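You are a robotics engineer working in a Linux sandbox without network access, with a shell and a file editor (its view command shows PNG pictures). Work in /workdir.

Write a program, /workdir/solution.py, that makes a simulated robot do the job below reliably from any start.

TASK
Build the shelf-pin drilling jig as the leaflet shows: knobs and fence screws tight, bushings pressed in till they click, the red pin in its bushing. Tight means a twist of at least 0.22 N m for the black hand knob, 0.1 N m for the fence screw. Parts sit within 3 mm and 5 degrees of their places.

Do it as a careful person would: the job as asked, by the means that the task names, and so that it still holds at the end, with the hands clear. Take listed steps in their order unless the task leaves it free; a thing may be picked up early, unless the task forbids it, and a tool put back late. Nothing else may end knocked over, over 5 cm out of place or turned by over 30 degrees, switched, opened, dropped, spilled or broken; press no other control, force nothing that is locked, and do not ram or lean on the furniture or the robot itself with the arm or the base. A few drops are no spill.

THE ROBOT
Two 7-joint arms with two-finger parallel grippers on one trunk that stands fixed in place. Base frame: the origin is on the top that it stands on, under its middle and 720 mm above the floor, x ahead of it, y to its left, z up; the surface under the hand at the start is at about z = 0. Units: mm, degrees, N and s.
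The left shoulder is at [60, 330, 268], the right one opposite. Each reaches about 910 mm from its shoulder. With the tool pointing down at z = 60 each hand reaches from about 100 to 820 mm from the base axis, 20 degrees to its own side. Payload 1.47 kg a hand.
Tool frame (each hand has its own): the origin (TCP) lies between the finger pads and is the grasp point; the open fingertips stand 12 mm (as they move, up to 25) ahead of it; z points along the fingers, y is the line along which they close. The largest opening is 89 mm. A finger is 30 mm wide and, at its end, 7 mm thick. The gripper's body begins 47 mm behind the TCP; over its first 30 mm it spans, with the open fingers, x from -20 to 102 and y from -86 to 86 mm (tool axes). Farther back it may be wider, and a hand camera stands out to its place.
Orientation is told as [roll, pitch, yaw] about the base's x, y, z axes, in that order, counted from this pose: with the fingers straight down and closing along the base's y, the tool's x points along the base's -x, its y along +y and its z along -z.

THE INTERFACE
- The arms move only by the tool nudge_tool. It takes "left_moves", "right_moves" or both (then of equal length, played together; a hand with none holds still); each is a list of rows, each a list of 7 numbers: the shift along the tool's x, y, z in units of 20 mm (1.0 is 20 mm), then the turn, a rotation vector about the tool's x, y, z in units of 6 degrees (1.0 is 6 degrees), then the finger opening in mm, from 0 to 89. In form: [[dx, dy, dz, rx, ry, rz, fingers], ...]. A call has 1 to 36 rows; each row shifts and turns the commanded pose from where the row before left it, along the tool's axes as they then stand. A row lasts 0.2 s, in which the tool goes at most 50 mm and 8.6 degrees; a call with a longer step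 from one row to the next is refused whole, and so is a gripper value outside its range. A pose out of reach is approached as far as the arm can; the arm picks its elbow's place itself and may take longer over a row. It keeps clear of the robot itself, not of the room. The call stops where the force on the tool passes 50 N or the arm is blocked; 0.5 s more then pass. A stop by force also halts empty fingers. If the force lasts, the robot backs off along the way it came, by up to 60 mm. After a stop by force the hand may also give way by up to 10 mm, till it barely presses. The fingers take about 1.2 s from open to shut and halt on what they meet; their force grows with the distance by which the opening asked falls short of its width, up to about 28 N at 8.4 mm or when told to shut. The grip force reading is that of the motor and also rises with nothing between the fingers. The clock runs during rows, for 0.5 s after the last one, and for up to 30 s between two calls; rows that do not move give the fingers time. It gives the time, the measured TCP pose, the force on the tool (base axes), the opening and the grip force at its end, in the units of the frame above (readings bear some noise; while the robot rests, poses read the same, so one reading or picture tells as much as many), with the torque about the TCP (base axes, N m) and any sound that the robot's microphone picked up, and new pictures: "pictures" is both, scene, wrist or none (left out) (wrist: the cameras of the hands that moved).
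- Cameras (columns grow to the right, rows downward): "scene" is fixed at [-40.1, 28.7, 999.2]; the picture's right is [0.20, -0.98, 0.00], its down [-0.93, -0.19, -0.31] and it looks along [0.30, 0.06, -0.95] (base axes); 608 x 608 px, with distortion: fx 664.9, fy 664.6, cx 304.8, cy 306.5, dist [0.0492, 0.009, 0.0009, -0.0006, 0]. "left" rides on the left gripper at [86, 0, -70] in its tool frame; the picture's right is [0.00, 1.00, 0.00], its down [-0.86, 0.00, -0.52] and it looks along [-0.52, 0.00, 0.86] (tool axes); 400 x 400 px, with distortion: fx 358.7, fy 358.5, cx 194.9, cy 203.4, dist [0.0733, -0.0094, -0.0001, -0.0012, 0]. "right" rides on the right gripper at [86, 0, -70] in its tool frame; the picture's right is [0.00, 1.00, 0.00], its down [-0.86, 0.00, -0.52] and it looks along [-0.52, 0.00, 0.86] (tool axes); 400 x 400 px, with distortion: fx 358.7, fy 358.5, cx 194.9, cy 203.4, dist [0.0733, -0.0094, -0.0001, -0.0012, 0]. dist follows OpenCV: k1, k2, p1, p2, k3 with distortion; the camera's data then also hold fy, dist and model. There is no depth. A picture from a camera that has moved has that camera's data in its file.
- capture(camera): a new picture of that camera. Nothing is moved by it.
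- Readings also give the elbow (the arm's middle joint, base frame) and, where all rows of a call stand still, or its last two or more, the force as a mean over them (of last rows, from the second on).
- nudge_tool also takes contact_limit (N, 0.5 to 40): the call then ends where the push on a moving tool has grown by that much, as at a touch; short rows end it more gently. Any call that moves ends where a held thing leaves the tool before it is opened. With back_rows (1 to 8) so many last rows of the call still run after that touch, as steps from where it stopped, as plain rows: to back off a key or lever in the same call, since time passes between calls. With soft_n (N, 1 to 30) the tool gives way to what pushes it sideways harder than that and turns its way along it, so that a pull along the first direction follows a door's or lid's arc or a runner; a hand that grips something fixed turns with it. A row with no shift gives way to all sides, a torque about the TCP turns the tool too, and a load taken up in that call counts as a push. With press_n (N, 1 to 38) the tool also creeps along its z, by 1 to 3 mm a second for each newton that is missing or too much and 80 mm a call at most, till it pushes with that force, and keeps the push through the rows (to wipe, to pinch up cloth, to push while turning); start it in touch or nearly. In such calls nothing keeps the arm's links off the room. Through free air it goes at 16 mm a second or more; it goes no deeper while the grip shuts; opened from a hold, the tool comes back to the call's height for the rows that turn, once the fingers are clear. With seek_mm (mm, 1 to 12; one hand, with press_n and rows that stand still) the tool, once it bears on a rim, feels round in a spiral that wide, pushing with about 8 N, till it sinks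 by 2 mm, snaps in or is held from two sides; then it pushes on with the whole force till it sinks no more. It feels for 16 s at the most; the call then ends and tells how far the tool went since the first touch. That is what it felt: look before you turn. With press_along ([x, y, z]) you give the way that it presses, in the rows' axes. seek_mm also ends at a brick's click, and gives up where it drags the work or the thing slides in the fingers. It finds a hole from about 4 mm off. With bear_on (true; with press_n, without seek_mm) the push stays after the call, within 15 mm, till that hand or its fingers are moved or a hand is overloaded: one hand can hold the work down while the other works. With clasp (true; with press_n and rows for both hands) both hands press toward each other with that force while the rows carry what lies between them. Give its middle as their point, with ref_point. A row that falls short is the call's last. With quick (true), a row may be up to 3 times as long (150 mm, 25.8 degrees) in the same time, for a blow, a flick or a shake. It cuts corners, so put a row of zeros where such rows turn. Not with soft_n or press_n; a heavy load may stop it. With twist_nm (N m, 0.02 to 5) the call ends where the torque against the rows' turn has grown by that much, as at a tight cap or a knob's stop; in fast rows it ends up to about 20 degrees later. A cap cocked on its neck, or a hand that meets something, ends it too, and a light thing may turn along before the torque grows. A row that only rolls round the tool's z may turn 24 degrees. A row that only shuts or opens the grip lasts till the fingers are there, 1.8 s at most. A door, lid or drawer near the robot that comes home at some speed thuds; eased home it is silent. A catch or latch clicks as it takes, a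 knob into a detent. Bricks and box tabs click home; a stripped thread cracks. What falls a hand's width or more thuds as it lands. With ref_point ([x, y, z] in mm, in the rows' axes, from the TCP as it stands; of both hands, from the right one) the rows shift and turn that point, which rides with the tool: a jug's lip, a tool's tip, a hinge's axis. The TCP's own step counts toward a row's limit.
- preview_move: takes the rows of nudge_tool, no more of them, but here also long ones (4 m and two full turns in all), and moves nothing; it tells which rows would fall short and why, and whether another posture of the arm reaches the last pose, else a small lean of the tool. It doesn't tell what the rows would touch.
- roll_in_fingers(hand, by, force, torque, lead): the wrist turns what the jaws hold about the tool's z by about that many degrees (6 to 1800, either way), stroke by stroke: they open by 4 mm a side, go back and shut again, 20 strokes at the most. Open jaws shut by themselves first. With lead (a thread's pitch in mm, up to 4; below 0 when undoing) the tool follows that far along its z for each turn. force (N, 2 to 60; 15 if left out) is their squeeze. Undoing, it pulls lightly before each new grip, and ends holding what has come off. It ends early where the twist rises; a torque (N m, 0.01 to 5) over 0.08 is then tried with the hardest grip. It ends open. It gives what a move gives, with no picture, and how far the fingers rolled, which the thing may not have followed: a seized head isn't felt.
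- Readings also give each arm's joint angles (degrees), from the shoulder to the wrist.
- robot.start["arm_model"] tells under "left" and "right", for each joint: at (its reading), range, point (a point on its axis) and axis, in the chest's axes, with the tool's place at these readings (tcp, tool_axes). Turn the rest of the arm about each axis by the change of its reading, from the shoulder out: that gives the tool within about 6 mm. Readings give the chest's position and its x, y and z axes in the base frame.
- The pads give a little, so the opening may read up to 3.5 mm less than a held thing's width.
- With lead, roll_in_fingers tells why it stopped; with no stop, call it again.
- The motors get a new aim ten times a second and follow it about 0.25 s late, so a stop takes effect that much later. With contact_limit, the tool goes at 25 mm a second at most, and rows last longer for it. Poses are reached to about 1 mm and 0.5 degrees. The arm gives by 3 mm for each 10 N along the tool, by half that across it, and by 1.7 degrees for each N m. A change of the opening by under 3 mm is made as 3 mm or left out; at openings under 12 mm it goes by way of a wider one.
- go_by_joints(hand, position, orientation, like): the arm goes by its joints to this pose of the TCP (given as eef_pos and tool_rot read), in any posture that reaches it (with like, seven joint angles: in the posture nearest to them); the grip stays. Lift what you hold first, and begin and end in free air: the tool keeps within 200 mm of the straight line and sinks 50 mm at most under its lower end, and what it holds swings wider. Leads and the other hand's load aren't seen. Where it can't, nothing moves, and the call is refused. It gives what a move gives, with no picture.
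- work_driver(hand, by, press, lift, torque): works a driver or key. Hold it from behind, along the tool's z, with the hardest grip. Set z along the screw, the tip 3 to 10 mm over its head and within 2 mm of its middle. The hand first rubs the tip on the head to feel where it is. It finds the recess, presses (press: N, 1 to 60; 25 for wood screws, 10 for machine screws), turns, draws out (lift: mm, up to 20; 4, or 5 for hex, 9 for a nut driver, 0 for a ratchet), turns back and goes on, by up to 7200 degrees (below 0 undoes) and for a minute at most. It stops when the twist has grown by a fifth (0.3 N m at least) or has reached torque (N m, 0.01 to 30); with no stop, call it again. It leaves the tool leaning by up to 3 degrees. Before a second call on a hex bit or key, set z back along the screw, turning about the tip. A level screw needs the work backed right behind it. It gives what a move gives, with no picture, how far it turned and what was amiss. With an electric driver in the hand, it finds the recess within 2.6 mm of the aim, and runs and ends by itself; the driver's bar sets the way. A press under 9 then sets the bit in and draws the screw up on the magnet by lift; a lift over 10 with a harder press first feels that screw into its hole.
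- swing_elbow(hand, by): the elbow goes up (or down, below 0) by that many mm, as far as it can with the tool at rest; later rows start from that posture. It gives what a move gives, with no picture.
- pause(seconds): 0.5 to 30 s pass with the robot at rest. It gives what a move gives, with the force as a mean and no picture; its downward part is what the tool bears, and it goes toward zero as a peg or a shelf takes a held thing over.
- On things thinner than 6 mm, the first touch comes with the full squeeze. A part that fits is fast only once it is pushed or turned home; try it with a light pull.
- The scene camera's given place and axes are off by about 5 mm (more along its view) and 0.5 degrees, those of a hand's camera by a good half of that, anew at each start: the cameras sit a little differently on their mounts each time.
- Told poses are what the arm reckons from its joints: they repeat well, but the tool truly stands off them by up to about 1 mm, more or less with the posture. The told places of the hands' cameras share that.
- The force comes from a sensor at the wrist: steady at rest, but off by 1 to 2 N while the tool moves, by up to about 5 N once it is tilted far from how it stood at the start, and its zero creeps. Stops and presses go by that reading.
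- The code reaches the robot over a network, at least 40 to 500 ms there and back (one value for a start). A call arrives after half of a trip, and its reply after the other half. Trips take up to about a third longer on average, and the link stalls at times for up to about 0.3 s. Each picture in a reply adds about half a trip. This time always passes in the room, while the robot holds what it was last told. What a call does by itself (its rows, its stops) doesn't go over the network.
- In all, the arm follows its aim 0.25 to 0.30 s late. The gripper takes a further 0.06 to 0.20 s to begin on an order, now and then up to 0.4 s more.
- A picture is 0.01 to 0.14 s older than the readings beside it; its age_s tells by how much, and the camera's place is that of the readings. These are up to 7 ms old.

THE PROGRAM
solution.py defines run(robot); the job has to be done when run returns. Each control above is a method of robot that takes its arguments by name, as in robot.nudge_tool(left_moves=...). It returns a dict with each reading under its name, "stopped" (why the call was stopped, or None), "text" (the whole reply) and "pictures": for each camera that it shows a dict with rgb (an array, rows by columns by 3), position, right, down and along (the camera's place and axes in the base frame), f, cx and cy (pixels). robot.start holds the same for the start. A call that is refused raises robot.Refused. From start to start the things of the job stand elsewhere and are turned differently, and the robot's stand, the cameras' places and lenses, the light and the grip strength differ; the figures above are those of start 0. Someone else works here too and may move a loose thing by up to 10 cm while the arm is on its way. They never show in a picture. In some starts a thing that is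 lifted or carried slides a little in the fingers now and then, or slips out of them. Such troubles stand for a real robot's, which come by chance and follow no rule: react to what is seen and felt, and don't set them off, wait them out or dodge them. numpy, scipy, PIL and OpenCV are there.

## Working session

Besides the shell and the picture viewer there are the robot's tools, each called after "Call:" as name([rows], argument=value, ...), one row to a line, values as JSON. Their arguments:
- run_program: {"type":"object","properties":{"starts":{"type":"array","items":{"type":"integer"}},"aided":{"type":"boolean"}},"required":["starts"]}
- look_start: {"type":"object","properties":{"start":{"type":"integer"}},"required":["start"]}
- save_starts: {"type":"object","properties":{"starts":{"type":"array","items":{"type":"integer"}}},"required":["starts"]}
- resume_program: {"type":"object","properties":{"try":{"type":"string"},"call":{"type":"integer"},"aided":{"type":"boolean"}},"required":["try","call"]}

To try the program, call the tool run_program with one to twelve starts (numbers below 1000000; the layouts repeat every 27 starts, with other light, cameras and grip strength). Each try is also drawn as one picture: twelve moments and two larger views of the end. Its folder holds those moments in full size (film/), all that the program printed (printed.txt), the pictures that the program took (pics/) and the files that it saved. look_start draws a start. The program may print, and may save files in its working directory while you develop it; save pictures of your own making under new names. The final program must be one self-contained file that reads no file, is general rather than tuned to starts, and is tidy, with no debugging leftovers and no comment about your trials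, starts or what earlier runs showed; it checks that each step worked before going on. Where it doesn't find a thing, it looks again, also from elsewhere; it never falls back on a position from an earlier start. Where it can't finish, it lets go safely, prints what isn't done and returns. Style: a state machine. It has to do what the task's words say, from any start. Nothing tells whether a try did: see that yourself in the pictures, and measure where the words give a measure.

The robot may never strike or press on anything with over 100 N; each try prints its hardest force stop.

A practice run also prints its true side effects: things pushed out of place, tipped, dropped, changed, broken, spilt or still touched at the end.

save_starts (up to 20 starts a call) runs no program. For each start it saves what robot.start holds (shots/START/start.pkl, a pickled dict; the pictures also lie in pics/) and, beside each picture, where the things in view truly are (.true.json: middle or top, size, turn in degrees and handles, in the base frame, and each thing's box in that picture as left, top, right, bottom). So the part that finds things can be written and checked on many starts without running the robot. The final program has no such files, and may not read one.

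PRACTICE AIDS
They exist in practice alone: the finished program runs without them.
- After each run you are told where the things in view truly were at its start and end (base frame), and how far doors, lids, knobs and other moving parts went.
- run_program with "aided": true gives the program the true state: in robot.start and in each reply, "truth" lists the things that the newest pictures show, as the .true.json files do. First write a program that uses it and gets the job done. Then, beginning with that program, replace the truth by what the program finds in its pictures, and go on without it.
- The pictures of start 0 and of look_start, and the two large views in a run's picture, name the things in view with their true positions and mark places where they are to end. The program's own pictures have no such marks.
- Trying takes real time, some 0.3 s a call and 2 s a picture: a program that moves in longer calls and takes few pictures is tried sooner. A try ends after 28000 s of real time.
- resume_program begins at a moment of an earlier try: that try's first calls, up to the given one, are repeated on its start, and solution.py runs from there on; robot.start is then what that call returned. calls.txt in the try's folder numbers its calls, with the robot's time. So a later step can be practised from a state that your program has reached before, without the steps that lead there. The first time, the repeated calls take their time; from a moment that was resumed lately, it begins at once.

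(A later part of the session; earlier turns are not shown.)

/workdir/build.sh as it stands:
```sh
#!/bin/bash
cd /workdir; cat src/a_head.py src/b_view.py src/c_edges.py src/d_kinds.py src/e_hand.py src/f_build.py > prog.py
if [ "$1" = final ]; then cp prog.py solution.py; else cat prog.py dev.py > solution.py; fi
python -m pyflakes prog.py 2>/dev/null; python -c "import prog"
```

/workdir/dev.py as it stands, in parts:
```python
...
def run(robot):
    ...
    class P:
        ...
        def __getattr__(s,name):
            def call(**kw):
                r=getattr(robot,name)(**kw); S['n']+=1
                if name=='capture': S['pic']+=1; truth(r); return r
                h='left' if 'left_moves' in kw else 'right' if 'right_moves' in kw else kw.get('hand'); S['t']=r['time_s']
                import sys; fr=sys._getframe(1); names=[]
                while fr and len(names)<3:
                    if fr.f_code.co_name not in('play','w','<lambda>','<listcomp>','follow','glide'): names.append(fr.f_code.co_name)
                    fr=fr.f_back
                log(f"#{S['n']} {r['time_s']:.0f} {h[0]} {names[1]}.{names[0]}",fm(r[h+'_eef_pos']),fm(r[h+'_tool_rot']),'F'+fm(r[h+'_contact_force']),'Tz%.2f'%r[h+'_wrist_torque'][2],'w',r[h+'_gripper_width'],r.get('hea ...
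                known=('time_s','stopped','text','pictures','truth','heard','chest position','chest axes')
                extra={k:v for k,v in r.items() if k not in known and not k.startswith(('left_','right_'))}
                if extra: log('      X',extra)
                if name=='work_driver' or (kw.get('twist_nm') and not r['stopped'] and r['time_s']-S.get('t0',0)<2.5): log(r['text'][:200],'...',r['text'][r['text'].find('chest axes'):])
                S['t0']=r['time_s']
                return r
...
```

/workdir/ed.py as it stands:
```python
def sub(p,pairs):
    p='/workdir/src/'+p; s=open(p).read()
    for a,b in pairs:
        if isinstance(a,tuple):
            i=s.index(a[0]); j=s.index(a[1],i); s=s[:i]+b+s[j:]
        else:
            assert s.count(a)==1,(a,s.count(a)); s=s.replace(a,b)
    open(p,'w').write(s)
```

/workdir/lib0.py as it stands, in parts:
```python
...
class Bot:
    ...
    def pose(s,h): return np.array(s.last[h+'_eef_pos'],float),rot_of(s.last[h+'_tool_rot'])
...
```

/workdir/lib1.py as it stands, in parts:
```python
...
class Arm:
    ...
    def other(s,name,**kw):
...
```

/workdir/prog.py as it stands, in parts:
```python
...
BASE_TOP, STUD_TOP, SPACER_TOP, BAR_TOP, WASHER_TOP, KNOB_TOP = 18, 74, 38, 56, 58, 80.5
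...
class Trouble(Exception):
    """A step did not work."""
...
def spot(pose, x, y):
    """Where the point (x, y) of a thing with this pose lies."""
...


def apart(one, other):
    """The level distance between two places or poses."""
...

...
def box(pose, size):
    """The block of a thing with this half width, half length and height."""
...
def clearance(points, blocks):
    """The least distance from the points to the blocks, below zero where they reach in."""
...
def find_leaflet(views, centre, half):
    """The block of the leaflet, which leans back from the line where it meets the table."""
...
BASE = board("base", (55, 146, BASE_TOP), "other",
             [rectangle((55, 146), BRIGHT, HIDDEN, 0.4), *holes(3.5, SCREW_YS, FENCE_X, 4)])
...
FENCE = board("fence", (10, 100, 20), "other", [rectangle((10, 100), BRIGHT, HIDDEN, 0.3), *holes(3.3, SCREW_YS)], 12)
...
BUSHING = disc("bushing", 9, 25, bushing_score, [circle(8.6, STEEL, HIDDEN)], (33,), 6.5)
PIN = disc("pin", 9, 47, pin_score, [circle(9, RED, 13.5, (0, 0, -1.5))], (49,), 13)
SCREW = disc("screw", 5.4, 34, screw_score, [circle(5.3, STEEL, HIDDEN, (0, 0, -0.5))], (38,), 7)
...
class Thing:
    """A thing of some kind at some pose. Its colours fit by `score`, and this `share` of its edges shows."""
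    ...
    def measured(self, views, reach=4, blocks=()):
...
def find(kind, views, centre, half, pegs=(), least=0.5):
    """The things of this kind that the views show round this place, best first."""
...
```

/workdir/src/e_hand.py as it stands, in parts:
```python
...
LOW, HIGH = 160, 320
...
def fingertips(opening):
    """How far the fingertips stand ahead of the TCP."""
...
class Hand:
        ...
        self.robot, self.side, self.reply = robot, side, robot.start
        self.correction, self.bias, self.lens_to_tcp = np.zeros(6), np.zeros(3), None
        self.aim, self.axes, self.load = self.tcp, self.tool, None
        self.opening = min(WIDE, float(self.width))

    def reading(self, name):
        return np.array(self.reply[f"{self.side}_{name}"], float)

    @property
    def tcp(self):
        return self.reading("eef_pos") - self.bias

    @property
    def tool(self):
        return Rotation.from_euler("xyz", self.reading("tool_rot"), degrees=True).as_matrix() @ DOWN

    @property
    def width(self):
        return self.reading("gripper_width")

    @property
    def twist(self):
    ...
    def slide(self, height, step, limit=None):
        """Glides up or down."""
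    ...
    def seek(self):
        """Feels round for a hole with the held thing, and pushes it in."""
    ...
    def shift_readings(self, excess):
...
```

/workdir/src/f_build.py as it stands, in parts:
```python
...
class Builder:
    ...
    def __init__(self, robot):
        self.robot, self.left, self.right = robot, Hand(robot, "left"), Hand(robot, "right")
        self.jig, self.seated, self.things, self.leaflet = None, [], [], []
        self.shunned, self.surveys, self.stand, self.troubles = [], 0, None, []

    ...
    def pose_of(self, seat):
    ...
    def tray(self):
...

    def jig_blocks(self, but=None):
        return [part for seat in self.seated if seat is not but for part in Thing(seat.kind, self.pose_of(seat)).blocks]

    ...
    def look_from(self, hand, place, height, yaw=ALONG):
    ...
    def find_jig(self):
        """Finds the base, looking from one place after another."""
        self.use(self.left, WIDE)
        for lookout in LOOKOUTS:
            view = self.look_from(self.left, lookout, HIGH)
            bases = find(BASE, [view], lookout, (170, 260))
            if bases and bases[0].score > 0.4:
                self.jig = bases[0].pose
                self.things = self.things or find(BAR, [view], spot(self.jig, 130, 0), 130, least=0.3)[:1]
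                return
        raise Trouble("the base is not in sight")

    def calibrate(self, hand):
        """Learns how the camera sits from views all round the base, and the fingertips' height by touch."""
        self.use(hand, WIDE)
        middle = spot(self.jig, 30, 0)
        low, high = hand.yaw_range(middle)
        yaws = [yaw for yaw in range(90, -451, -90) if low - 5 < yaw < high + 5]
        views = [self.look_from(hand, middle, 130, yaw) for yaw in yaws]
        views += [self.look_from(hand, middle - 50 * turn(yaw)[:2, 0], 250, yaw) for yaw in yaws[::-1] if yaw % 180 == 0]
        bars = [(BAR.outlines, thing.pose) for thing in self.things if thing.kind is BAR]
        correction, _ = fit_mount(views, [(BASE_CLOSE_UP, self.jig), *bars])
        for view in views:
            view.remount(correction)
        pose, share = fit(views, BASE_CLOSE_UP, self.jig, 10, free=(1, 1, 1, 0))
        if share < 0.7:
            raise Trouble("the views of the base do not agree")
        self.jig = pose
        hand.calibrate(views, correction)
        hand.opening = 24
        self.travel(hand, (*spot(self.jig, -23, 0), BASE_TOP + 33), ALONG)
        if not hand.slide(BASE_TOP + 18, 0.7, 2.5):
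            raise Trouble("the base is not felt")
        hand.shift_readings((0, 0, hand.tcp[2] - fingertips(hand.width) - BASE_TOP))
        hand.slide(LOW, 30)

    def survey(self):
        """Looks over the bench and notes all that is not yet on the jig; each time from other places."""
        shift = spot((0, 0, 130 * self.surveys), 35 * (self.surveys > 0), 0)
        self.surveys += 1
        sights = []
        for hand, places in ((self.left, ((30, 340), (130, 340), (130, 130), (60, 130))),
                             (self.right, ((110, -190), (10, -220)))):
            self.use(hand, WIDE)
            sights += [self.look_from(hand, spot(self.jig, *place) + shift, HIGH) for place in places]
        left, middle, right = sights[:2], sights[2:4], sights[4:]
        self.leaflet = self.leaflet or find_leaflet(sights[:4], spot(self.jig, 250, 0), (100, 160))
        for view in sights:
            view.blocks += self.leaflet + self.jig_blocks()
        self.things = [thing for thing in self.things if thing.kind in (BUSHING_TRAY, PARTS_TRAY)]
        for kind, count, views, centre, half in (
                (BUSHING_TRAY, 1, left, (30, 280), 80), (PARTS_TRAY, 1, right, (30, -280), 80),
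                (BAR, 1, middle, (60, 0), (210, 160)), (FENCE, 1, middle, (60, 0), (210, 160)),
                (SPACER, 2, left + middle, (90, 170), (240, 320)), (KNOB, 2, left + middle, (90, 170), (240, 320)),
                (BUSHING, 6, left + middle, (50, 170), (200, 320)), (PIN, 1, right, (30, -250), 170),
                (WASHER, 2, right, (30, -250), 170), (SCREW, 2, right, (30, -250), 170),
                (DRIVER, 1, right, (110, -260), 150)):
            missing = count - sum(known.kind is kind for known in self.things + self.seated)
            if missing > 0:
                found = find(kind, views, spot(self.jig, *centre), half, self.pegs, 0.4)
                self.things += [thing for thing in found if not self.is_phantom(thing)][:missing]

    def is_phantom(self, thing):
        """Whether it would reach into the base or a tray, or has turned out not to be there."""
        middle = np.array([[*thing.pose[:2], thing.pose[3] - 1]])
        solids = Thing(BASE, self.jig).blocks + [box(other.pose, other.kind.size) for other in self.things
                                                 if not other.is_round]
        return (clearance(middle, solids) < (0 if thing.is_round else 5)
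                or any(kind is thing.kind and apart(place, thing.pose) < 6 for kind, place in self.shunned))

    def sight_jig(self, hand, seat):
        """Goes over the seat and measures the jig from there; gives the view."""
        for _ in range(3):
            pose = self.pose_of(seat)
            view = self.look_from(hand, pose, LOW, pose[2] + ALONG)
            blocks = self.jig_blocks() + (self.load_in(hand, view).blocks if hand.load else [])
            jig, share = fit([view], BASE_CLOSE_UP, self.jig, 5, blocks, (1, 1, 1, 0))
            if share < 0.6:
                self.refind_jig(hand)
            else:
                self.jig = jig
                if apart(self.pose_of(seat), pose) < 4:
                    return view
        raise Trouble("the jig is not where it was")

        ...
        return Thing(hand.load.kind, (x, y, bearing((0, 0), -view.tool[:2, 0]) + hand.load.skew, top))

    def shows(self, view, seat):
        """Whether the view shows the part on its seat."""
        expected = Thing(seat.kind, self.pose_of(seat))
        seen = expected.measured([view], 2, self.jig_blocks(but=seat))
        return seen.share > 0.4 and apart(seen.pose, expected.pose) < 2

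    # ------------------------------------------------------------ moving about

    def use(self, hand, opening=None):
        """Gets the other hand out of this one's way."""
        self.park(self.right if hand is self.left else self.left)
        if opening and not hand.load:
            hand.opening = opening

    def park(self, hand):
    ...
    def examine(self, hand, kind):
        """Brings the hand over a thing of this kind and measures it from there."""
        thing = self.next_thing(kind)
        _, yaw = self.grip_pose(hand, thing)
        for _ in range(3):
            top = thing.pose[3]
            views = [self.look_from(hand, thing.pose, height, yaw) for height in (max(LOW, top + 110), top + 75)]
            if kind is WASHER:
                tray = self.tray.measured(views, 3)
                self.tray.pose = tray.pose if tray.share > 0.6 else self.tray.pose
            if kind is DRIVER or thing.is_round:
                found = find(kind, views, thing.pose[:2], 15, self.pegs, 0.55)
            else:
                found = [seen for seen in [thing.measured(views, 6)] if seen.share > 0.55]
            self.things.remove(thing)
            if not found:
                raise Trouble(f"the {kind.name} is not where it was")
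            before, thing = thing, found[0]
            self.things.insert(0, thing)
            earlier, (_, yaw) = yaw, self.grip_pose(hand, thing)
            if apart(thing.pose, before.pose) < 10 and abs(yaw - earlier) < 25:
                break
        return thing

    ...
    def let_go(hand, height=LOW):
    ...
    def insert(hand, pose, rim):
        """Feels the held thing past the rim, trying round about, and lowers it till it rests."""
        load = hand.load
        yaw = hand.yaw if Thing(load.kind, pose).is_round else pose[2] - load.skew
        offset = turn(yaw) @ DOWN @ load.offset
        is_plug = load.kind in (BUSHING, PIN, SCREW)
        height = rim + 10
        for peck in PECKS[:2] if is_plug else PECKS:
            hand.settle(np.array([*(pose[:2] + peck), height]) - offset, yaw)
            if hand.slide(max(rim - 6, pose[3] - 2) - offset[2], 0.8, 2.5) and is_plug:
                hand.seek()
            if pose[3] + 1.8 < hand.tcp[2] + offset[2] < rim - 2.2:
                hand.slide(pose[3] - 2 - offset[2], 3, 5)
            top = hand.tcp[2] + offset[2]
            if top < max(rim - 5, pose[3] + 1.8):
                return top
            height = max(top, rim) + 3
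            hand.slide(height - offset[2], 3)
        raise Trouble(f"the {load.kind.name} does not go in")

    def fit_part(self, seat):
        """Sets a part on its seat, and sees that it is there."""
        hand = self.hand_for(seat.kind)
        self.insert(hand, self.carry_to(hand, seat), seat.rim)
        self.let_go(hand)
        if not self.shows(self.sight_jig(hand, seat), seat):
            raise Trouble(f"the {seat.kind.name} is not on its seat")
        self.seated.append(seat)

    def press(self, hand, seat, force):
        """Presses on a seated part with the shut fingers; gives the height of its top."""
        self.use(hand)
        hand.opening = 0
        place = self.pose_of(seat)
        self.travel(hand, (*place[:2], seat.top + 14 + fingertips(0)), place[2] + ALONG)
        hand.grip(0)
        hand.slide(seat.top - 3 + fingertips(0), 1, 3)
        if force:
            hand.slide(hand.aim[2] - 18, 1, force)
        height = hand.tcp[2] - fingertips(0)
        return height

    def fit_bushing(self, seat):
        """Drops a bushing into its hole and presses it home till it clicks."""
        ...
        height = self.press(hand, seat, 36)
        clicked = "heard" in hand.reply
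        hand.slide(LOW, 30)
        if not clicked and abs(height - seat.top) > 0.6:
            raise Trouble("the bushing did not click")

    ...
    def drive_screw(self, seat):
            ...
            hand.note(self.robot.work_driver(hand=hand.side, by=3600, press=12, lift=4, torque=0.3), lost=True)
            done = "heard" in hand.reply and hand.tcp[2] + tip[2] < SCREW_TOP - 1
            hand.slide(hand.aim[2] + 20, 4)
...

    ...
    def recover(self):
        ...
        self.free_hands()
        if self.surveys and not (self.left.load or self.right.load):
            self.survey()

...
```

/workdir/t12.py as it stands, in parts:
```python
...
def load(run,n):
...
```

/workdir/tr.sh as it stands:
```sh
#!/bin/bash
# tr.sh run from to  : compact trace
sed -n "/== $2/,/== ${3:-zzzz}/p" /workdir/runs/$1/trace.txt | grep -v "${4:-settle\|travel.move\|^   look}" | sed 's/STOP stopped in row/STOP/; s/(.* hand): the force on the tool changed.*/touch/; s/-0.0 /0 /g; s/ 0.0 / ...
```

View /workdir/runs/030_start31/film.png

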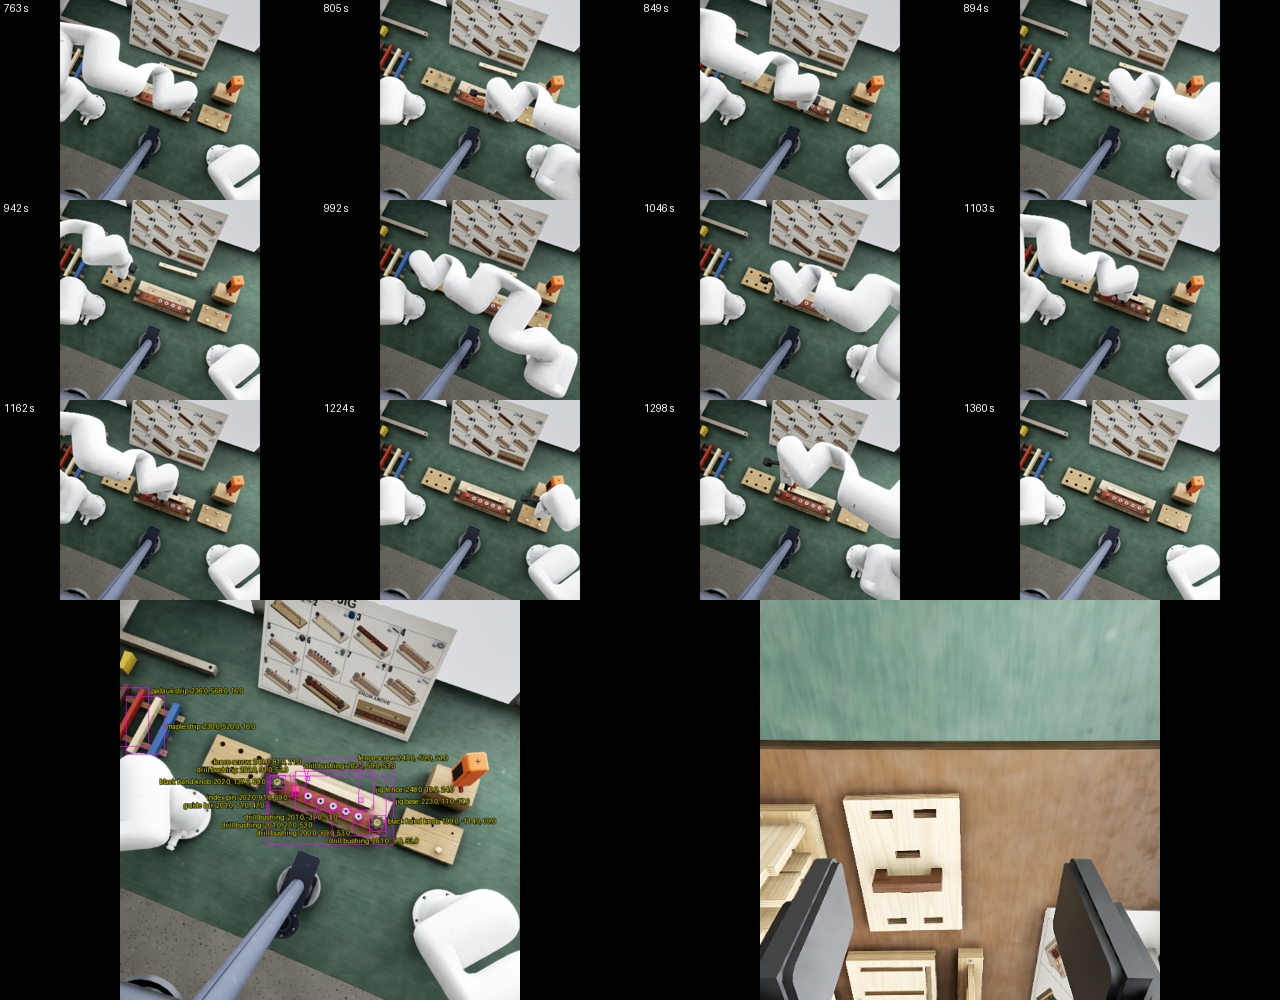

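```bash
cd /workdir; grep -c snap runs/030_start31/trace.txt; ./tr.sh 030_start31 "fit pin" zzzz "^   look\|^      T [^fio]\|travel.move\|\.settle" | cut -c1-135 | head -190
```

```text
5
== fit pin 1 call 547 t 1021.5
      X {"right joints allow a turn about the tool's z of": [280.0, -160.0]}
      X {"right joints allow a turn about the tool's z of": [280.0, -150.0]}
   find pin [18, 19] [256.8 -294.6 0 49.0] 0.85*1.00
#552 1028 r settle.move [255.3 -293.9 83.7] [-0.1 0.1 -90.1] F[0.2 -0.1 -0.5] Tz-0.02 w 28.9  
      X {"right joints allow a turn about the tool's z of": [270.0, -140.0]}
      X {"right joints allow a turn about the tool's z of": [270.0, -140.0]}
      X {"right joints allow a turn about the tool's z of": [270.0, -140.0]}
      X {"right joints allow a turn about the tool's z of": [270.0, -140.0]}
#556 1033 r take.slide [256.4 -294.8 62.0] [-0.1 0.1 -90.1] F[0.3 -0.1 -0.6] Tz-0.02 w 28.9  
      X {"right joints allow a turn about the tool's z of": [240.0, -140.0]}
#557 1034 r take.grip [256.3 -294.8 62.0] [0.4 0.3 -90.1] F[0.3 0 -0.6] Tz-0.02 w 18.0  
      X {"right joints allow a turn about the tool's z of": [240.0, -140.0]}
#558 1036 r take.slide [255.6 -294.1 86.7] [0.1 0.2 -90.1] F[0.3 -0.1 -0.7] Tz-0.02 w 18.0  
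      X {"right joints allow a turn about the tool's z of": [270.0, -140.0]}
      X {"right joints allow a turn about the tool's z of": [190.0, -150.0]}
      T index pin [197.0, 91.0, 123.0] -89.0 1
   fit sight_jig [20] [222.07 11.92 1.09 18.00] d [0.40 0.10 0.02] 1.00
   fit pin/carry_to [20] [199.59 91.18 1.20 146.30] d [1.94 -0.49 0.00] 0.44
   fit carry_to [20] [198.81 91.22 1.09 65.00] d [0.26 -0.27 0.00] 1.00
#561 1041 r settle.move [198.3 90.7 134.8] [0.1 -0.2 -88.8] F[0.3 0 -0.7] Tz-0.02 w 18.0  
      X {"right joints allow a turn about the tool's z of": [190.0, -150.0]}
#562 1046 r insert.slide [197.9 91.6 118.9] [0.1 -0.2 -88.8] F[-0.2 0.7 -0.5] Tz-0.02 w 18.0  
      X {"right joints allow a turn about the tool's z of": [190.0, -150.0]}
#563 1049 r insert.slide [198.0 91.4 94.9] [0.1 -0.2 -88.8] F[0 0.5 0.2] Tz-0.02 w 18.0  STOP 9 touch
      X {"right joints allow a turn about the tool's z of": [200.0, -150.0], 'stopped in row 9 (right hand)': "the force on the tool ch
#564 1050 r let_go.grip [198.0 91.4 94.8] [0.1 -0.2 -88.8] F[0.2 0.1 -0.7] Tz-0.02 w 26.9  
      X {"right joints allow a turn about the tool's z of": [200.0, -150.0]}
#565 1051 r let_go.slide [197.9 90.7 115.2] [0.2 -0.2 -88.8] F[0.3 -0.2 -0.8] Tz-0.03 w 26.9  
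      X {"right joints allow a turn about the tool's z of": [190.0, -150.0]}
#566 1052 r let_go.slide [198.5 89.9 159.6] [0.2 -0.2 -88.8] F[0.4 -0.1 -0.7] Tz-0.02 w 26.9  
      X {"right joints allow a turn about the tool's z of": [190.0, -150.0]}
      X {"right joints allow a turn about the tool's z of": [190.0, -150.0]}
      T index pin [198.0, 91.0, 59.0] -89.0 0
   fit sight_jig [21] [221.90 12.07 1.07 18.00] d [-0.17 0.15 -0.02] 0.97
   fit pin/shows [21] [198.52 90.85 1.07 82.00] d [0.11 -0.79 0.00] 0.75
== fit fence 1 call 568 t 1053.2
      X {"right joints allow a turn about the tool's z of": [300.0, -130.0]}
      X {"left joints allow a turn about the tool's z of": [360.0, -20.0]}
   fit sight_jig [22] [221.16 13.16 1.46 18.00] d [-0.74 1.10 0.39] 0.93
      X {"left joints allow a turn about the tool's z of": [310.0, -40.0]}
      X {"left joints allow a turn about the tool's z of": [310.0, -80.0]}
   fit fence/examine [23, 24] [396.92 8.85 4.01 20.00] d [0.02 -1.96 0.09] 0.84
#576 1069 l settle.move [396.4 8.6 54.9] [0.1 0 -85.8] F[0 0.1 -0.3] w 30.3  
      X {"left joints allow a turn about the tool's z of": [320.0, -80.0]}
#577 1072 l take.slide [396.2 8.5 32.6] [0.1 0.1 -85.8] F[0 0 -0.1] Tz-0.02 w 30.3  
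      X {"left joints allow a turn about the tool's z of": [350.0, -80.0]}
#578 1073 l take.grip [396.2 8.5 32.6] [0.1 0 -85.8] F[-0.2 0.2 0.2] w 20.1  
      X {"left joints allow a turn about the tool's z of": [350.0, -80.0]}
#579 1075 l take.slide [396.0 9.0 58.8] [0.1 0 -85.8] F[0 0 -0.7] Tz-0.02 w 20.1  
      X {"left joints allow a turn about the tool's z of": [320.0, -80.0]}
      X {"left joints allow a turn about the tool's z of": [360.0, -20.0]}
   fit sight_jig [25] [221.51 13.17 1.45 18.00] d [0.36 0.01 -0.01] 1.00
   fit fence/carry_to [25] [247.32 13.91 1.67 147.20] d [0.50 -1.02 0.47] 0.84
#582 1080 l settle.move [245.1 13.3 60.8] [0.2 -0.2 -88.8] F[0 0.1 -0.5] w 20.1  
      X {"left joints allow a turn about the tool's z of": [320.0, -20.0]}
#583 1084 l insert.slide [245.3 13.1 48.7] [0.2 0.1 -89.0] F[0.9 0.5 -1.0] w 20.1  STOP 17 touch
      X {"left joints allow a turn about the tool's z of": [320.0, -20.0], 'stopped in row 17 (left hand)': "the force on the tool chan
#584 1085 l insert.slide [244.6 13.7 54.2] [-0.3 -0.1 -88.9] F[0.2 0 -1.0] Tz-0.02 w 20.1  
      X {"left joints allow a turn about the tool's z of": [320.0, -20.0]}
#585 1086 l settle.move [246.1 13.4 53.9] [-0.3 -0.1 -89.0] F[0.1 0 -0.5] Tz-0.02 w 20.1  
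      X {"left joints allow a turn about the tool's z of": [320.0, -20.0]}
      X {"left joints allow a turn about the tool's z of": [320.0, -20.0]}
      X {"left joints allow a turn about the tool's z of": [320.0, -20.0]}
      X {"left joints allow a turn about the tool's z of": [320.0, -20.0]}
#589 1091 l insert.slide [246.4 13.9 49.4] [-0.3 0 -88.9] F[-0.6 -0.2 0.1] Tz0.05 w 20.1  STOP 8 touch
      X {"left joints allow a turn about the tool's z of": [320.0, -20.0], 'stopped in row 8 (left hand)': "the force on the tool chang
#590 1092 l insert.slide [246.4 14.0 54.0] [-0.3 -0.1 -89.0] F[0.3 0.2 -0.5] w 20.1  
      X {"left joints allow a turn about the tool's z of": [320.0, -20.0]}
#591 1093 l settle.move [245.7 15.3 53.5] [0.4 -0.4 -89.1] F[0.3 0.4 -0.6] w 20.1  
      X {"left joints allow a turn about the tool's z of": [320.0, -20.0]}
      X {"left joints allow a turn about the tool's z of": [320.0, -20.0]}
#593 1096 l insert.slide [245.2 13.7 49.2] [0.2 0.1 -89.1] F[0.3 -0.6 -0.3] w 20.1  STOP 8 touch
      X {"left joints allow a turn about the tool's z of": [320.0, -20.0], 'stopped in row 8 (left hand)': "the force on the tool chang
#594 1097 l insert.slide [244.8 14.5 53.7] [0.2 0.1 -89.1] F[0 0.4 -0.8] w 20.1  
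      X {"left joints allow a turn about the tool's z of": [320.0, -20.0]}
#595 1098 l settle.move [245.0 14.7 53.6] [-0.3 -0.1 -89.0] F[0.3 0.3 -0.8] Tz-0.02 w 20.1  
      X {"left joints allow a turn about the tool's z of": [320.0, -20.0]}
      X {"left joints allow a turn about the tool's z of": [320.0, -20.0]}
      X {"left joints allow a turn about the tool's z of": [320.0, -20.0]}
      X {"left joints allow a turn about the tool's z of": [320.0, -20.0]}
#599 1103 l insert.slide [244.8 13.5 49.3] [0.2 0 -89.0] F[0.7 0.7 0.0] w 20.1  STOP 8 touch
      X {"left joints allow a turn about the tool's z of": [320.0, -20.0], 'stopped in row 8 (left hand)': "the force on the tool chang
#600 1104 l insert.slide [244.6 13.2 53.2] [0.2 0.1 -89.1] F[0 0.2 -0.6] Tz-0.02 w 20.1  
      X {"left joints allow a turn about the tool's z of": [320.0, -20.0]}
#601 1105 l settle.move [244.6 13.4 54.1] [-0.3 -0.1 -89.0] F[-0.1 0.1 -0.7] Tz-0.02 w 20.1  
      X {"left joints allow a turn about the tool's z of": [320.0, -20.0]}
      X {"left joints allow a turn about the tool's z of": [320.0, -20.0]}
      X {"left joints allow a turn about the tool's z of": [320.0, -20.0]}
      X {"left joints allow a turn about the tool's z of": [320.0, -20.0]}
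#605 1109 l insert.slide [245.1 13.1 49.0] [0.2 0 -89.1] F[0.3 0.4 -0.4] w 20.1  STOP 7 touch
      X {"left joints allow a turn about the tool's z of": [320.0, -20.0], 'stopped in row 7 (left hand)': "the force on the tool chang
#606 1110 l insert.slide [245.1 12.8 53.8] [0.2 0.1 -89.1] F[-0.1 0.3 -0.6] w 20.1  
      X {"left joints allow a turn about the tool's z of": [320.0, -20.0]}
#607 1111 l settle.move [244.4 11.5 53.6] [-0.3 -0.1 -89.0] F[-0.1 0.2 -0.7] w 20.1  
      X {"left joints allow a turn about the tool's z of": [320.0, -20.0]}
      X {"left joints allow a turn about the tool's z of": [320.0, -20.0]}
#609 1114 l insert.slide [245.7 12.4 49.3] [0.2 0 -89.0] F[-0.1 1.6 0.1] Tz-0.02 w 20.1  STOP 8 touch
      X {"left joints allow a turn about the tool's z of": [320.0, -20.0], 'stopped in row 8 (left hand)': "the force on the tool chang
#610 1116 l insert.slide [245.6 11.9 53.6] [0.2 0 -89.0] F[0 0.3 -1.0] w 20.1  
      X {"left joints allow a turn about the tool's z of": [320.0, -20.0]}
#611 1117 l settle.move [246.2 13.4 53.6] [-0.3 -0.1 -89.0] F[0.1 0.3 -0.7] Tz-0.02 w 20.1  
      X {"left joints allow a turn about the tool's z of": [320.0, -20.0]}
      X {"left joints allow a turn about the tool's z of": [320.0, -20.0]}
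      X {"left joints allow a turn about the tool's z of": [320.0, -20.0]}
      X {"left joints allow a turn about the tool's z of": [320.0, -20.0]}
#615 1121 l insert.slide [246.2 13.0 49.5] [-0.3 -0.1 -89.0] F[0 0.3 -0.6] Tz-0.02 w 20.1  STOP 9 touch
      X {"left joints allow a turn about the tool's z of": [320.0, -20.0], 'stopped in row 9 (left hand)': "the force on the tool chang
#616 1122 l insert.slide [246.1 13.4 52.6] [-0.3 -0.1 -89.0] F[-0.2 0.3 -0.5] Tz-0.02 w 20.1  
      X {"left joints allow a turn about the tool's z of": [320.0, -20.0]}
#617 1124 l settle.move [246.2 14.4 53.3] [0.2 0.1 -89.0] F[0 -0.2 -0.9] w 20.1  
      X {"left joints allow a turn about the tool's z of": [320.0, -20.0]}
      X {"left joints allow a turn about the tool's z of": [320.0, -20.0]}
      X {"left joints allow a turn about the tool's z of": [320.0, -20.0]}
      X {"left joints allow a turn about the tool's z of": [320.0, -20.0]}
#621 1128 l insert.slide [246.6 14.9 50.5] [0.2 0 -89.0] F[0.2 -1.7 0.3] w 20.1  STOP 7 touch
      X {"left joints allow a turn about the tool's z of": [320.0, -20.0], 'stopped in row 7 (left hand)': "the force on the tool chang
#622 1129 l insert.slide [246.5 15.9 52.9] [0.1 0.1 -89.0] F[0 0.2 -0.6] Tz-0.03 w 20.1  
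      X {"left joints allow a turn about the tool's z of": [320.0, -20.0]}
#623 1130 l settle.move [245.3 15.4 54.0] [0.1 0.1 -89.0] F[0.2 0.2 -0.5] Tz-0.02 w 20.1  
      X {"left joints allow a turn about the tool's z of": [320.0, -20.0]}
      X {"left joints allow a turn about the tool's z of": [320.0, -20.0]}
#625 1132 l insert.slide [244.7 14.6 50.1] [-0.3 -0.1 -89.1] F[0.1 -0.4 -0.2] Tz-0.02 w 20.1  STOP 6 touch
      X {"left joints allow a turn about the tool's z of": [320.0, -20.0], 'stopped in row 6 (left hand)': "the force on the tool chang
#626 1134 l insert.slide [244.4 15.1 53.5] [-0.3 -0.1 -89.0] F[0.1 0.2 -0.7] w 20.1  
      X {"left joints allow a turn about the tool's z of": [320.0, -20.0]}
#627 1134 l settle.move [243.3 14.8 53.3] [0.1 0.1 -89.0] F[0.2 0 -0.5] Tz-0.02 w 20.1  
      X {"left joints allow a turn about the tool's z of": [320.0, -20.0]}
      X {"left joints allow a turn about the tool's z of": [320.0, -20.0]}
      X {"left joints allow a turn about the tool's z of": [320.0, -20.0]}
#630 1138 l insert.slide [243.6 13.8 50.5] [0.2 0.1 -89.0] F[0.5 0 -0.2] w 20.1  STOP 7 touch
      X {"left joints allow a turn about the tool's z of": [320.0, -20.0], 'stopped in row 7 (left hand)': "the force on the tool chang
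#631 1139 l insert.slide [243.2 14.4 53.4] [0.1 0.1 -89.0] F[0 0.2 -0.6] Tz-0.02 w 20.1  
      X {"left joints allow a turn about the tool's z of": [320.0, -20.0]}
#632 1140 l settle.move [244.2 11.7 53.2] [-0.3 -0.1 -89.0] F[-0.2 0.1 -0.7] w 20.1  
      X {"left joints allow a turn about the tool's z of": [320.0, -20.0]}
#633 1142 l insert.slide [244.5 11.8 49.7] [-0.3 -0.1 -89.1] F[0.4 0 -0.4] Tz-0.05 w 20.1  STOP 7 touch
      X {"left joints allow a turn about the tool's z of": [320.0, -20.0], 'stopped in row 7 (left hand)': "the force on the tool chang
#634 1143 l insert.slide [244.6 11.8 54.1] [-0.3 -0.1 -89.0] F[0 -0.1 -0.7] Tz-0.03 w 20.1  
      X {"left joints allow a turn about the tool's z of": [320.0, -20.0]}
#635 1144 l settle.move [245.7 11.0 53.9] [0.2 0.1 -89.0] F[0 0 -0.6] w 20.1  
      X {"left joints allow a turn about the tool's z of": [320.0, -20.0]}
      X {"left joints allow a turn about the tool's z of": [320.0, -20.0]}
      X {"left joints allow a turn about the tool's z of": [320.0, -20.0]}
      X {"left joints allow a turn about the tool's z of": [320.0, -20.0]}
#639 1149 l insert.slide [246.1 11.8 49.6] [0 -0.2 -89.0] F[-0.1 0.3 -0.4] w 20.1  STOP 7 touch
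      X {"left joints allow a turn about the tool's z of": [320.0, -20.0], 'stopped in row 7 (left hand)': "the force on the tool chang
#640 1150 l insert.slide [246.4 11.5 53.9] [0 -0.2 -89.0] F[-0.3 0.1 -0.4] w 20.1  
      X {"left joints allow a turn about the tool's z of": [320.0, -20.0]}
#641 1151 l settle.move [247.0 12.8 53.6] [-0.1 0.2 -89.1] F[0 0 -0.8] Tz-0.02 w 20.1  
      X {"left joints allow a turn about the tool's z of": [320.0, -20.0]}
      X {"left joints allow a turn about the tool's z of": [320.0, -20.0]}
      X {"left joints allow a turn about the tool's z of": [320.0, -20.0]}
#644 1154 l insert.slide [248.1 13.6 50.7] [0 -0.1 -89.1] F[-0.1 -0.3 -0.1] w 20.1  STOP 7 touch
      X {"left joints allow a turn about the tool's z of": [320.0, -20.0], 'stopped in row 7 (left hand)': "the force on the tool chang
#645 1156 l insert.slide [248.0 13.8 53.7] [0 -0.2 -89.1] F[-0.2 0.2 -0.7] Tz-0.02 w 20.1  
      X {"left joints allow a turn about the tool's z of": [320.0, -20.0]}
!! fit fence 1 Trouble('the fence does not go in')
#646 1158 l free_hands.slide [247.7 14.2 159.3] [0 -0.2 -89.1] F[-0.1 0 -0.6] Tz-0.02 w 20.1  
      X {"left joints allow a turn about the tool's z of": [360.0, -20.0]}
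== fit fence 1 call 646 t 1158.3
      X {"left joints allow a turn about the tool's z of": [360.0, -20.0]}
   fit sight_jig [26] [221.38 13.17 1.45 18.00] d [-0.13 -0.00 0.00] 0.99
   fit fence/carry_to [26] [246.67 13.02 1.76 147.50] d [-0.01 -0.97 -0.11] 0.85
#649 1162 l settle.move [244.5 14.2 60.4] [0 0 -89.1] F[0.2 0.1 -0.7] Tz-0.02 w 20.1  
      X {"left joints allow a turn about the tool's z of": [320.0, -20.0]}
      X {"left joints allow a turn about the tool's z of": [320.0, -20.0]}
      X {"left joints allow a turn about the tool's z of": [320.0, -20.0]}
      X {"left joints allow a turn about the tool's z of": [320.0, -20.0]}
#653 1169 l insert.slide [245.8 13.4 46.2] [0 0.1 -89.1] F[0.2 -0.2 -0.4] w 20.1  STOP 21 touch
      X {"left joints allow a turn about the tool's z of": [320.0, -20.0], 'stopped in row 21 (left hand)': "the force on the tool chan
#654 1170 l let_go.grip [245.9 13.4 46.1] [0 0.1 -89.1] F[0.3 0 -0.3] w 29.2  
      X {"left joints allow a turn about the tool's z of": [320.0, -20.0]}
#655 1171 l let_go.slide [245.6 13.2 66.4] [0 0 -89.1] F[0 0.1 -0.3] Tz-0.03 w 29.2  
      X {"left joints allow a turn about the tool's z of": [330.0, -20.0]}
#656 1173 l let_go.slide [245.5 13.3 159.9] [0 0 -89.1] F[-0.2 -0.2 -0.1] Tz-0.02 w 29.2  
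      X {"left joints allow a turn about the tool's z of": [360.0, -20.0]}
      X {"left joints allow a turn about the tool's z of": [360.0, -20.0]}
      T index pin [197.0, 91.0, 59.0] -89.0 0
   fit sight_jig [27] [220.44 13.91 1.50 18.00] d [-0.95 0.74 0.05] 0.78
   fit fence/shows [27] [245.21 13.83 1.41 34.00] d [-0.22 -0.74 -0.09] 0.92
== set screw 1 call 658 t 1173.6
      X {"left joints allow a turn about the tool's z of": [210.0, -120.0]}
      X {"right joints allow a turn about the tool's z of": [280.0, -180.0]}
      X {"right joints allow a turn about the tool's z of": [280.0, -170.0]}
   find screw [28, 29] [257.0 -194.4 0 38.0] 1.00*0.88
#664 1186 r settle.move [256.7 -194.3 73.1] [0.1 0.1 -90.0] F[-0.1 -0.2 -0.5] Tz-0.02 w 21.8  
      X {"right joints allow a turn about the tool's z of": [260.0, -170.0]}
#665 1188 r take.slide [257.1 -194.4 56.2] [0.1 0.1 -90.0] F[0 -0.1 -0.5] Tz-0.02 w 21.8  
      X {"right joints allow a turn about the tool's z of": [250.0, -170.0]}
```

```bash
cd /workdir && sed -i "s/if k not in known and not k.startswith(('left_','right_'))/if k not in known and not k.startswith(('left','right','stopped in'))/" dev.py; ./tr.sh 030_start31 "set screw 1" zzzz "^   look\|^      T [^fo]\|travel.move\|\.settle\|  X {\"" | cut -c1-220 | head -100
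```

```text
== set screw 1 call 658 t 1173.6
   find screw [28, 29] [257.0 -194.4 0 38.0] 1.00*0.88
#664 1186 r settle.move [256.7 -194.3 73.1] [0.1 0.1 -90.0] F[-0.1 -0.2 -0.5] Tz-0.02 w 21.8  
#665 1188 r take.slide [257.1 -194.4 56.2] [0.1 0.1 -90.0] F[0 -0.1 -0.5] Tz-0.02 w 21.8  
#666 1190 r take.grip [257.1 -194.4 56.2] [0.1 0.1 -90.0] F[0 -0.2 -0.4] Tz-0.02 w 10.9  
#667 1192 r take.slide [256.6 -194.5 81.4] [0.1 0.1 -90.0] F[0 -0.1 -0.7] Tz-0.03 w 10.9  
      T fender washer [196.0, 136.0, 57.0] -68.0 0
      T fence screw [243.0, 84.0, 124.0] -89.0 2
   fit sight_jig [30] [221.59 11.95 1.14 18.00] d [1.16 -1.96 -0.37] 0.91
   fit screw/carry_to [30] [244.05 85.37 1.20 141.50] d [0.00 0.00 0.00] 0.00
   fit carry_to [30] [245.04 82.49 1.14 34.00] d [-0.16 0.06 0.00] 1.00
#670 1196 r settle.move [244.3 81.8 96.3] [0.3 0 -88.3] F[0 -0.2 -0.4] Tz-0.02 w 10.9  
#674 1204 r insert.slide [244.7 82.5 79.5] [-0.2 -0.2 -88.8] F[-0.1 -0.2 -0.6] Tz-0.02 w 10.9  
#675 1206 r insert.slide [244.8 82.1 62.1] [-0.2 -0.2 -88.8] F[-0.1 0.1 -0.2] Tz-0.03 w 10.9  STOP 7 touch
#676 1207 r let_go.grip [244.8 82.0 62.0] [-0.2 -0.2 -88.8] F[0 -0.1 -0.5] Tz-0.02 w 19.7  
#677 1208 r let_go.slide [244.5 82.1 81.8] [-0.2 -0.2 -88.8] F[0.1 -0.1 -0.7] Tz-0.03 w 19.7  
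#678 1210 r let_go.slide [244.1 82.1 160.3] [0 0.1 -88.6] F[0 0 -0.5] Tz-0.02 w 19.7  
      T fence screw [245.0, 82.0, 27.0] -87.0 0
   fit sight_jig [31] [222.21 11.39 0.93 18.00] d [0.62 -0.56 -0.21] 0.99
   fit screw/shows [31] [245.63 82.65 0.93 44.00] d [-0.44 0.87 0.00] 0.73
== set screw 2 call 680 t 1210.6
   find screw [32, 33] [257.1 -244.4 0 38.0] 0.86*0.87
#685 1217 r settle.move [255.7 -244.5 72.5] [0.1 0.3 -90.2] F[-0.3 -0.2 -0.7] Tz-0.02 w 22.8  
#688 1221 r take.slide [256.5 -244.2 56.9] [-0.4 0.1 -90.2] F[0 -0.2 -0.6] Tz-0.02 w 22.8  
#689 1222 r take.grip [256.5 -244.3 56.8] [-0.4 0.1 -90.2] F[-0.2 -0.3 -0.7] Tz-0.02 w 10.9  
#690 1224 r take.slide [256.8 -244.0 81.9] [-0.3 0.1 -90.2] F[-0.1 0 -0.8] Tz-0.03 w 10.9  
      T fender washer [201.0, -115.0, 57.0] -88.0 0
      T fence screw [246.0, -59.0, 124.0] -89.0 0
   fit sight_jig [34] [221.74 11.38 0.87 18.00] d [-0.47 -0.01 -0.06] 0.99
   fit screw/carry_to [34] [247.00 -57.68 1.30 140.40] d [0.00 0.00 0.00] 0.00
   fit carry_to [34] [247.41 -58.38 0.87 34.00] d [-0.39 -0.15 0.00] 1.00
#693 1229 r settle.move [246.9 -58.2 96.6] [0.2 -0.2 -88.8] F[-0.1 -0.1 -0.7] Tz-0.02 w 10.9  
#694 1233 r insert.slide [246.9 -58.0 80.7] [0.2 -0.2 -88.8] F[0 -0.2 -0.7] Tz-0.02 w 10.9  
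#695 1236 r insert.slide [246.7 -58.2 62.7] [0.2 -0.2 -88.7] F[-0.1 0 -0.3] w 10.9  STOP 7 touch
#696 1237 r let_go.grip [246.7 -58.2 62.7] [0.2 -0.2 -88.7] F[-0.1 -0.3 -0.7] Tz-0.02 w 19.7  
#697 1238 r let_go.slide [246.9 -58.0 82.9] [0.2 -0.1 -88.7] F[-0.1 -0.2 -0.7] Tz-0.03 w 19.7  
#698 1240 r let_go.slide [247.3 -58.8 160.5] [0.3 -0.1 -88.7] F[0 0 -0.7] Tz-0.03 w 19.7  
      T fence screw [245.0, 81.0, 27.0] -87.0 0
      T fence screw [247.0, -59.0, 27.0] -89.0 0
   fit sight_jig [35] [221.88 10.78 0.80 18.00] d [0.14 -0.60 -0.07] 0.98
   fit screw/shows [35] [247.61 -57.87 0.80 44.00] d [-0.25 1.00 0.00] 0.82
== take the driver call 700 t 1240.5
   find driver [36, 37] [358.8 -246.1 25.3 226.0] 0.80*1.00
#705 1247 r settle.move [357.8 -245.9 254.4] [-0.1 -0.3 -64.5] F[-0.1 -0.2 -0.8] Tz-0.02 w 67.7  
#706 1253 r take.slide [358.7 -246.0 201.9] [-0.1 -0.3 -64.5] F[0.1 -0.2 -0.9] Tz-0.03 w 67.7  
#707 1255 r take.grip [358.0 -246.8 201.9] [-0.1 -0.3 -64.5] F[-0.9 -1.4 -0.3] Tz-0.03 w 42.8  
#708 1260 r take.slide [358.1 -245.9 291.8] [-0.1 -0.2 -64.5] F[-0.1 -0.2 -4.1] Tz-0.03 w 42.8  
      T orange electric screwdriver [359.0, -249.0, 249.0] -65.0 2
      T orange electric screwdriver direction bar [353.0, -252.0, 198.0] None None
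   fit take_driver [38] [356.50 -251.75 0.00 70.00] d [-2.13 -4.62 0.00] 0.72
== drive screw 1 call 709 t 1260.2
      T orange electric screwdriver [245.0, 79.0, 258.0] -90.0 2
      T orange electric screwdriver direction bar [238.0, 79.0, 208.0] None None
   fit drive_screw [39] [221.80 10.78 0.75 18.00] d [-0.08 -0.00 -0.05] 1.00
#712 1265 r settle.move [245.7 85.5 252.3] [-0.2 -0.1 -89.2] F[-0.1 -0.2 -4.3] Tz-0.02 w 42.8  
#716 1271 r drive_screw.slide [245.3 85.9 240.0] [-0.2 0 -89.2] F[-0.2 -0.1 -3.1] Tz-0.02 w 42.8  STOP 15 touch
#717 1272 r drive_screw.slide [244.8 86.0 247.2] [-0.1 0 -89.2] F[-0.3 -0.1 -4.2] Tz-0.03 w 42.8  
#718 1298 r run.drive_screw [240.1 78.5 230.8] [1.9 1.8 -87.9] F[0 -0.1 -6.2] Tz0.07 w 42.2 click STOP the twist has grown
      X {'turned': 0.0}
time_s: 1298.1
left_eef_pos: [297.1, 539.7, 321.1]
left_tool_rot: [0.2, 0.2, -89.8]
left_contact_force: [0.0, -0.4, 0.2]
left_wrist_torque: [0.07, 0.03, -0.01]
left_gripper_width: 29.2
left_finger_for ... chest axes: [[1.0, 0.0, 0.0], [0.0, 1.0, 0.0], [0.0, 0.0, 1.0]]
heard: click
turned: 0.0
stopped: the twist has grown
#719 1300 r drive_screw.slide [240.0 78.3 251.8] [1.9 1.8 -88.0] F[-0.2 -0.2 -4.1] Tz-0.03 w 42.2  
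== drive screw 2 call 719 t 1299.9
      T fender washer [200.0, -115.0, 57.0] -89.0 0
      T fence screw [245.0, 81.0, 21.0] -159.0 0
      T orange electric screwdriver [246.0, -61.0, 257.0] -89.0 1
   fit drive_screw [40] [221.85 10.74 0.56 18.00] d [0.05 -0.03 -0.18] 1.00
#722 1304 r settle.move [246.6 -55.0 252.0] [0.1 0.1 -89.2] F[-0.2 -0.2 -3.9] Tz-0.02 w 42.2  
#723 1308 r drive_screw.slide [246.6 -54.2 237.7] [0.5 -0.4 -89.1] F[0.3 -0.7 -3.3] Tz-0.02 w 42.2  STOP 18 touch
#724 1309 r drive_screw.slide [247.4 -54.5 244.9] [-0.2 -0.1 -89.1] F[-0.1 -0.2 -4.3] Tz-0.03 w 42.2  
#725 1337 r run.drive_screw [245.8 -61.2 230.9] [1.0 1.8 -87.8] F[0 0 -6.8] Tz0.07 w 42.2 click STOP the twist has grown
      X {'turned': 0.0}
time_s: 1336.7
left_eef_pos: [297.1, 539.7, 321.1]
left_tool_rot: [0.2, 0.2, -89.8]
left_contact_force: [0.0, -0.2, 0.3]
left_wrist_torque: [0.03, 0.03, 0.0]
left_gripper_width: 29.2
left_finger_force ... chest axes: [[1.0, 0.0, 0.0], [0.0, 1.0, 0.0], [0.0, 0.0, 1.0]]
heard: click
turned: 0.0
stopped: the twist has grown
#726 1338 r drive_screw.slide [246.1 -61.3 251.2] [1.0 1.8 -88.0] F[0 -0.1 -4.4] Tz-0.03 w 42.2  
== put the driver back call 726 t 1338.5
#728 1342 r settle.move [354.0 -247.6 276.9] [0 -0.1 -64.7] F[0 -0.1 -4.1] Tz-0.02 w 42.2  
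#730 1348 r insert.slide [353.9 -247.2 260.2] [0 -0.1 -64.7] F[-0.1 -0.2 -4.1] Tz-0.03 w 42.2  
#731 1352 r insert.slide [354.7 -248.1 202.0] [-0.1 0 -64.7] F[-0.2 -0.6 -0.1] Tz-0.04 w 42.2  
#732 1354 r let_go.grip [354.4 -248.2 202.0] [0 0.1 -64.7] F[-0.1 -0.3 -0.8] Tz-0.02 w 67.7  
#733 1356 r let_go.slide [354.1 -248.1 219.8] [0 0 -64.7] F[-0.2 -0.4 -1.1] Tz-0.03 w 67.7  
#734 1357 r let_go.slide [354.2 -247.8 319.9] [0.1 0 -64.6] F[-0.2 -0.5 -1.1] Tz-0.03 w 67.7  
== withdraw call 734 t 1356.9
```

```bash
cd /workdir && cat > e1.py <<'E'
from ed import sub
sub('f_build.py',[
("is_plug = load.kind in (BUSHING, PIN, SCREW)","is_plug = load.kind in (BUSHING, PIN, FENCE, SCREW)"),
(("            if hand.slide(max(rim - 6, pose[3] - 2) - offset[2], 0.8, 2.5) and is_plug:","            height = max(top, rim) + 3"),
'''            rests = hand.slide(max(rim - 6, pose[3] - 4) - offset[2], 0.8, 2.5)
            if rests and is_plug and hand.tcp[2] + offset[2] > pose[3] + 1:
                hand.seek()
            if not rests or pose[3] + 1.8 < hand.tcp[2] + offset[2] < rim - 2.2:
                rests = hand.slide(pose[3] - 5 - offset[2], 3, 5)
            top = hand.tcp[2] + offset[2]
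            if not rests:
                raise Trouble(f"the seat of the {load.kind.name} is not felt")
            if top < max(rim - 5, pose[3] + 1.8):
                return top
'''),
("self.jig, self.seated, self.things, self.leaflet = None, [], [], []","self.jig, self.bench, self.seated, self.things, self.leaflet = None, None, [], [], []"),
("""                self.jig = bases[0].pose
                self.things = self.things or""","""                self.jig = bases[0].pose
                self.bench = self.jig if self.bench is None else self.bench
                self.things = self.things or"""),
("""        if not hand.slide(BASE_TOP + 18, 0.7, 2.5):
            raise Trouble("the base is not felt")
        hand.shift_readings((0, 0, hand.tcp[2] - fingertips(hand.width) - BASE_TOP))
""","""        hand.slide(BASE_TOP + 18, 0.7, 2.5)
        excess = hand.tcp[2] - fingertips(hand.width) - BASE_TOP
        if abs(excess) > 2.5:
            raise Trouble("the base is not felt")
        hand.shift_readings((0, 0, excess))
"""),
("self.look_from(hand, spot(self.jig, *place) + shift, HIGH)","self.look_from(hand, spot(self.bench, *place) + shift, HIGH)"),
("find_leaflet(sights[:4], spot(self.jig, 250, 0)","find_leaflet(sights[:4], spot(self.bench, 250, 0)"),
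("""                found = find(kind, views, spot(self.jig, *centre), half, self.pegs, 0.4)
                self.things += [thing for thing in found if not self.is_phantom(thing)][:missing]
""","""                found = find(kind, views, spot(self.bench, *centre), half, self.pegs, 0.4)
                found.sort(key=lambda thing: any(apart(thing.pose, place) < 6 for place in self.doubted))
                self.things += [thing for thing in found if not self.is_phantom(thing)][:missing]
"""),
(('''        """Whether it would reach into the base or a tray, or''',"    def sight_jig("),
'''        """Whether it would reach into the jig or a tray."""
        middle = np.array([[*thing.pose[:2], thing.pose[3] - 1]])
        solids = [box(other.pose, other.kind.size) for other in (Thing(BASE, self.jig), *self.things) if not other.is_round]
        return clearance(middle, solids + self.jig_blocks()) < (0 if thing.is_round else 5)

'''),
("self.shunned, self.surveys","self.doubted, self.surveys"),
("""            if not found:
                raise Trouble(f"the {kind.name} is not where it was")""","""            if not found:
                self.doubted.append(thing.pose)
                raise Trouble(f"the {kind.name} is not where it was")"""),
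("""        if self.surveys and not (self.left.load or self.right.load):
            self.survey()""","""        if not (self.left.load or self.right.load):
            self.find_jig()
            if self.surveys:
                self.survey()"""),
("""        clicked = "heard" in hand.reply
        hand.slide(LOW, 30)
""","""        clicked = hand.heard_click
        hand.slide(LOW, 30)
        if height < seat.top - 3:
            self.seated.remove(seat)
            raise Trouble("the bushing is not in its hole")
"""),
('''done = "heard" in hand.reply and''','''done = hand.heard_click and'''),
("""        height = hand.tcp[2] - fingertips(0)
        return height
""","""        return hand.tcp[2] - fingertips(0)
"""),
("""        self.let_go(hand)
        self.seated.append(seat)

    def tighten_knob""","""        self.let_go(hand)
        self.confirm(hand, seat, 6.5)

    def tighten_knob"""),
("""        if not self.shows(self.sight_jig(hand, seat), seat):
            raise Trouble(f"the {seat.kind.name} is not on its seat")
        self.seated.append(seat)
""","""        self.confirm(hand, seat)
"""),
(("    def shows(self, view, seat):","    # ------------------------------------------------------------ moving about"),
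'''    def confirm(self, hand, seat, proud=0):
        """Looks whether the part is on its seat, or stands proud of it by this much."""
        view = self.sight_jig(hand, seat)
        expected = Thing(seat.kind, self.pose_of(seat) + (0, 0, 0, proud))
        seen = expected.measured([view], 2, self.jig_blocks())
        if seen.share < 0.4 or apart(seen.pose, expected.pose) > 2:
            raise Trouble(f"the {seat.kind.name} is not on its seat")
        self.seated.append(seat)

'''),
("""    def jig_blocks(self, but=None):
        return [part for seat in self.seated if seat is not but for part""","""    def jig_blocks(self):
        return [part for seat in self.seated for part"""),
])
sub('e_hand.py',[("""    @property
    def yaw(self):""","""    @property
    def heard_click(self):
        return any(sound in str(self.reply.get("heard")) for sound in ("click", "snap"))

    @property
    def yaw(self):""")])
E
python e1.py; ./build.sh
```

```text
(no output)
```

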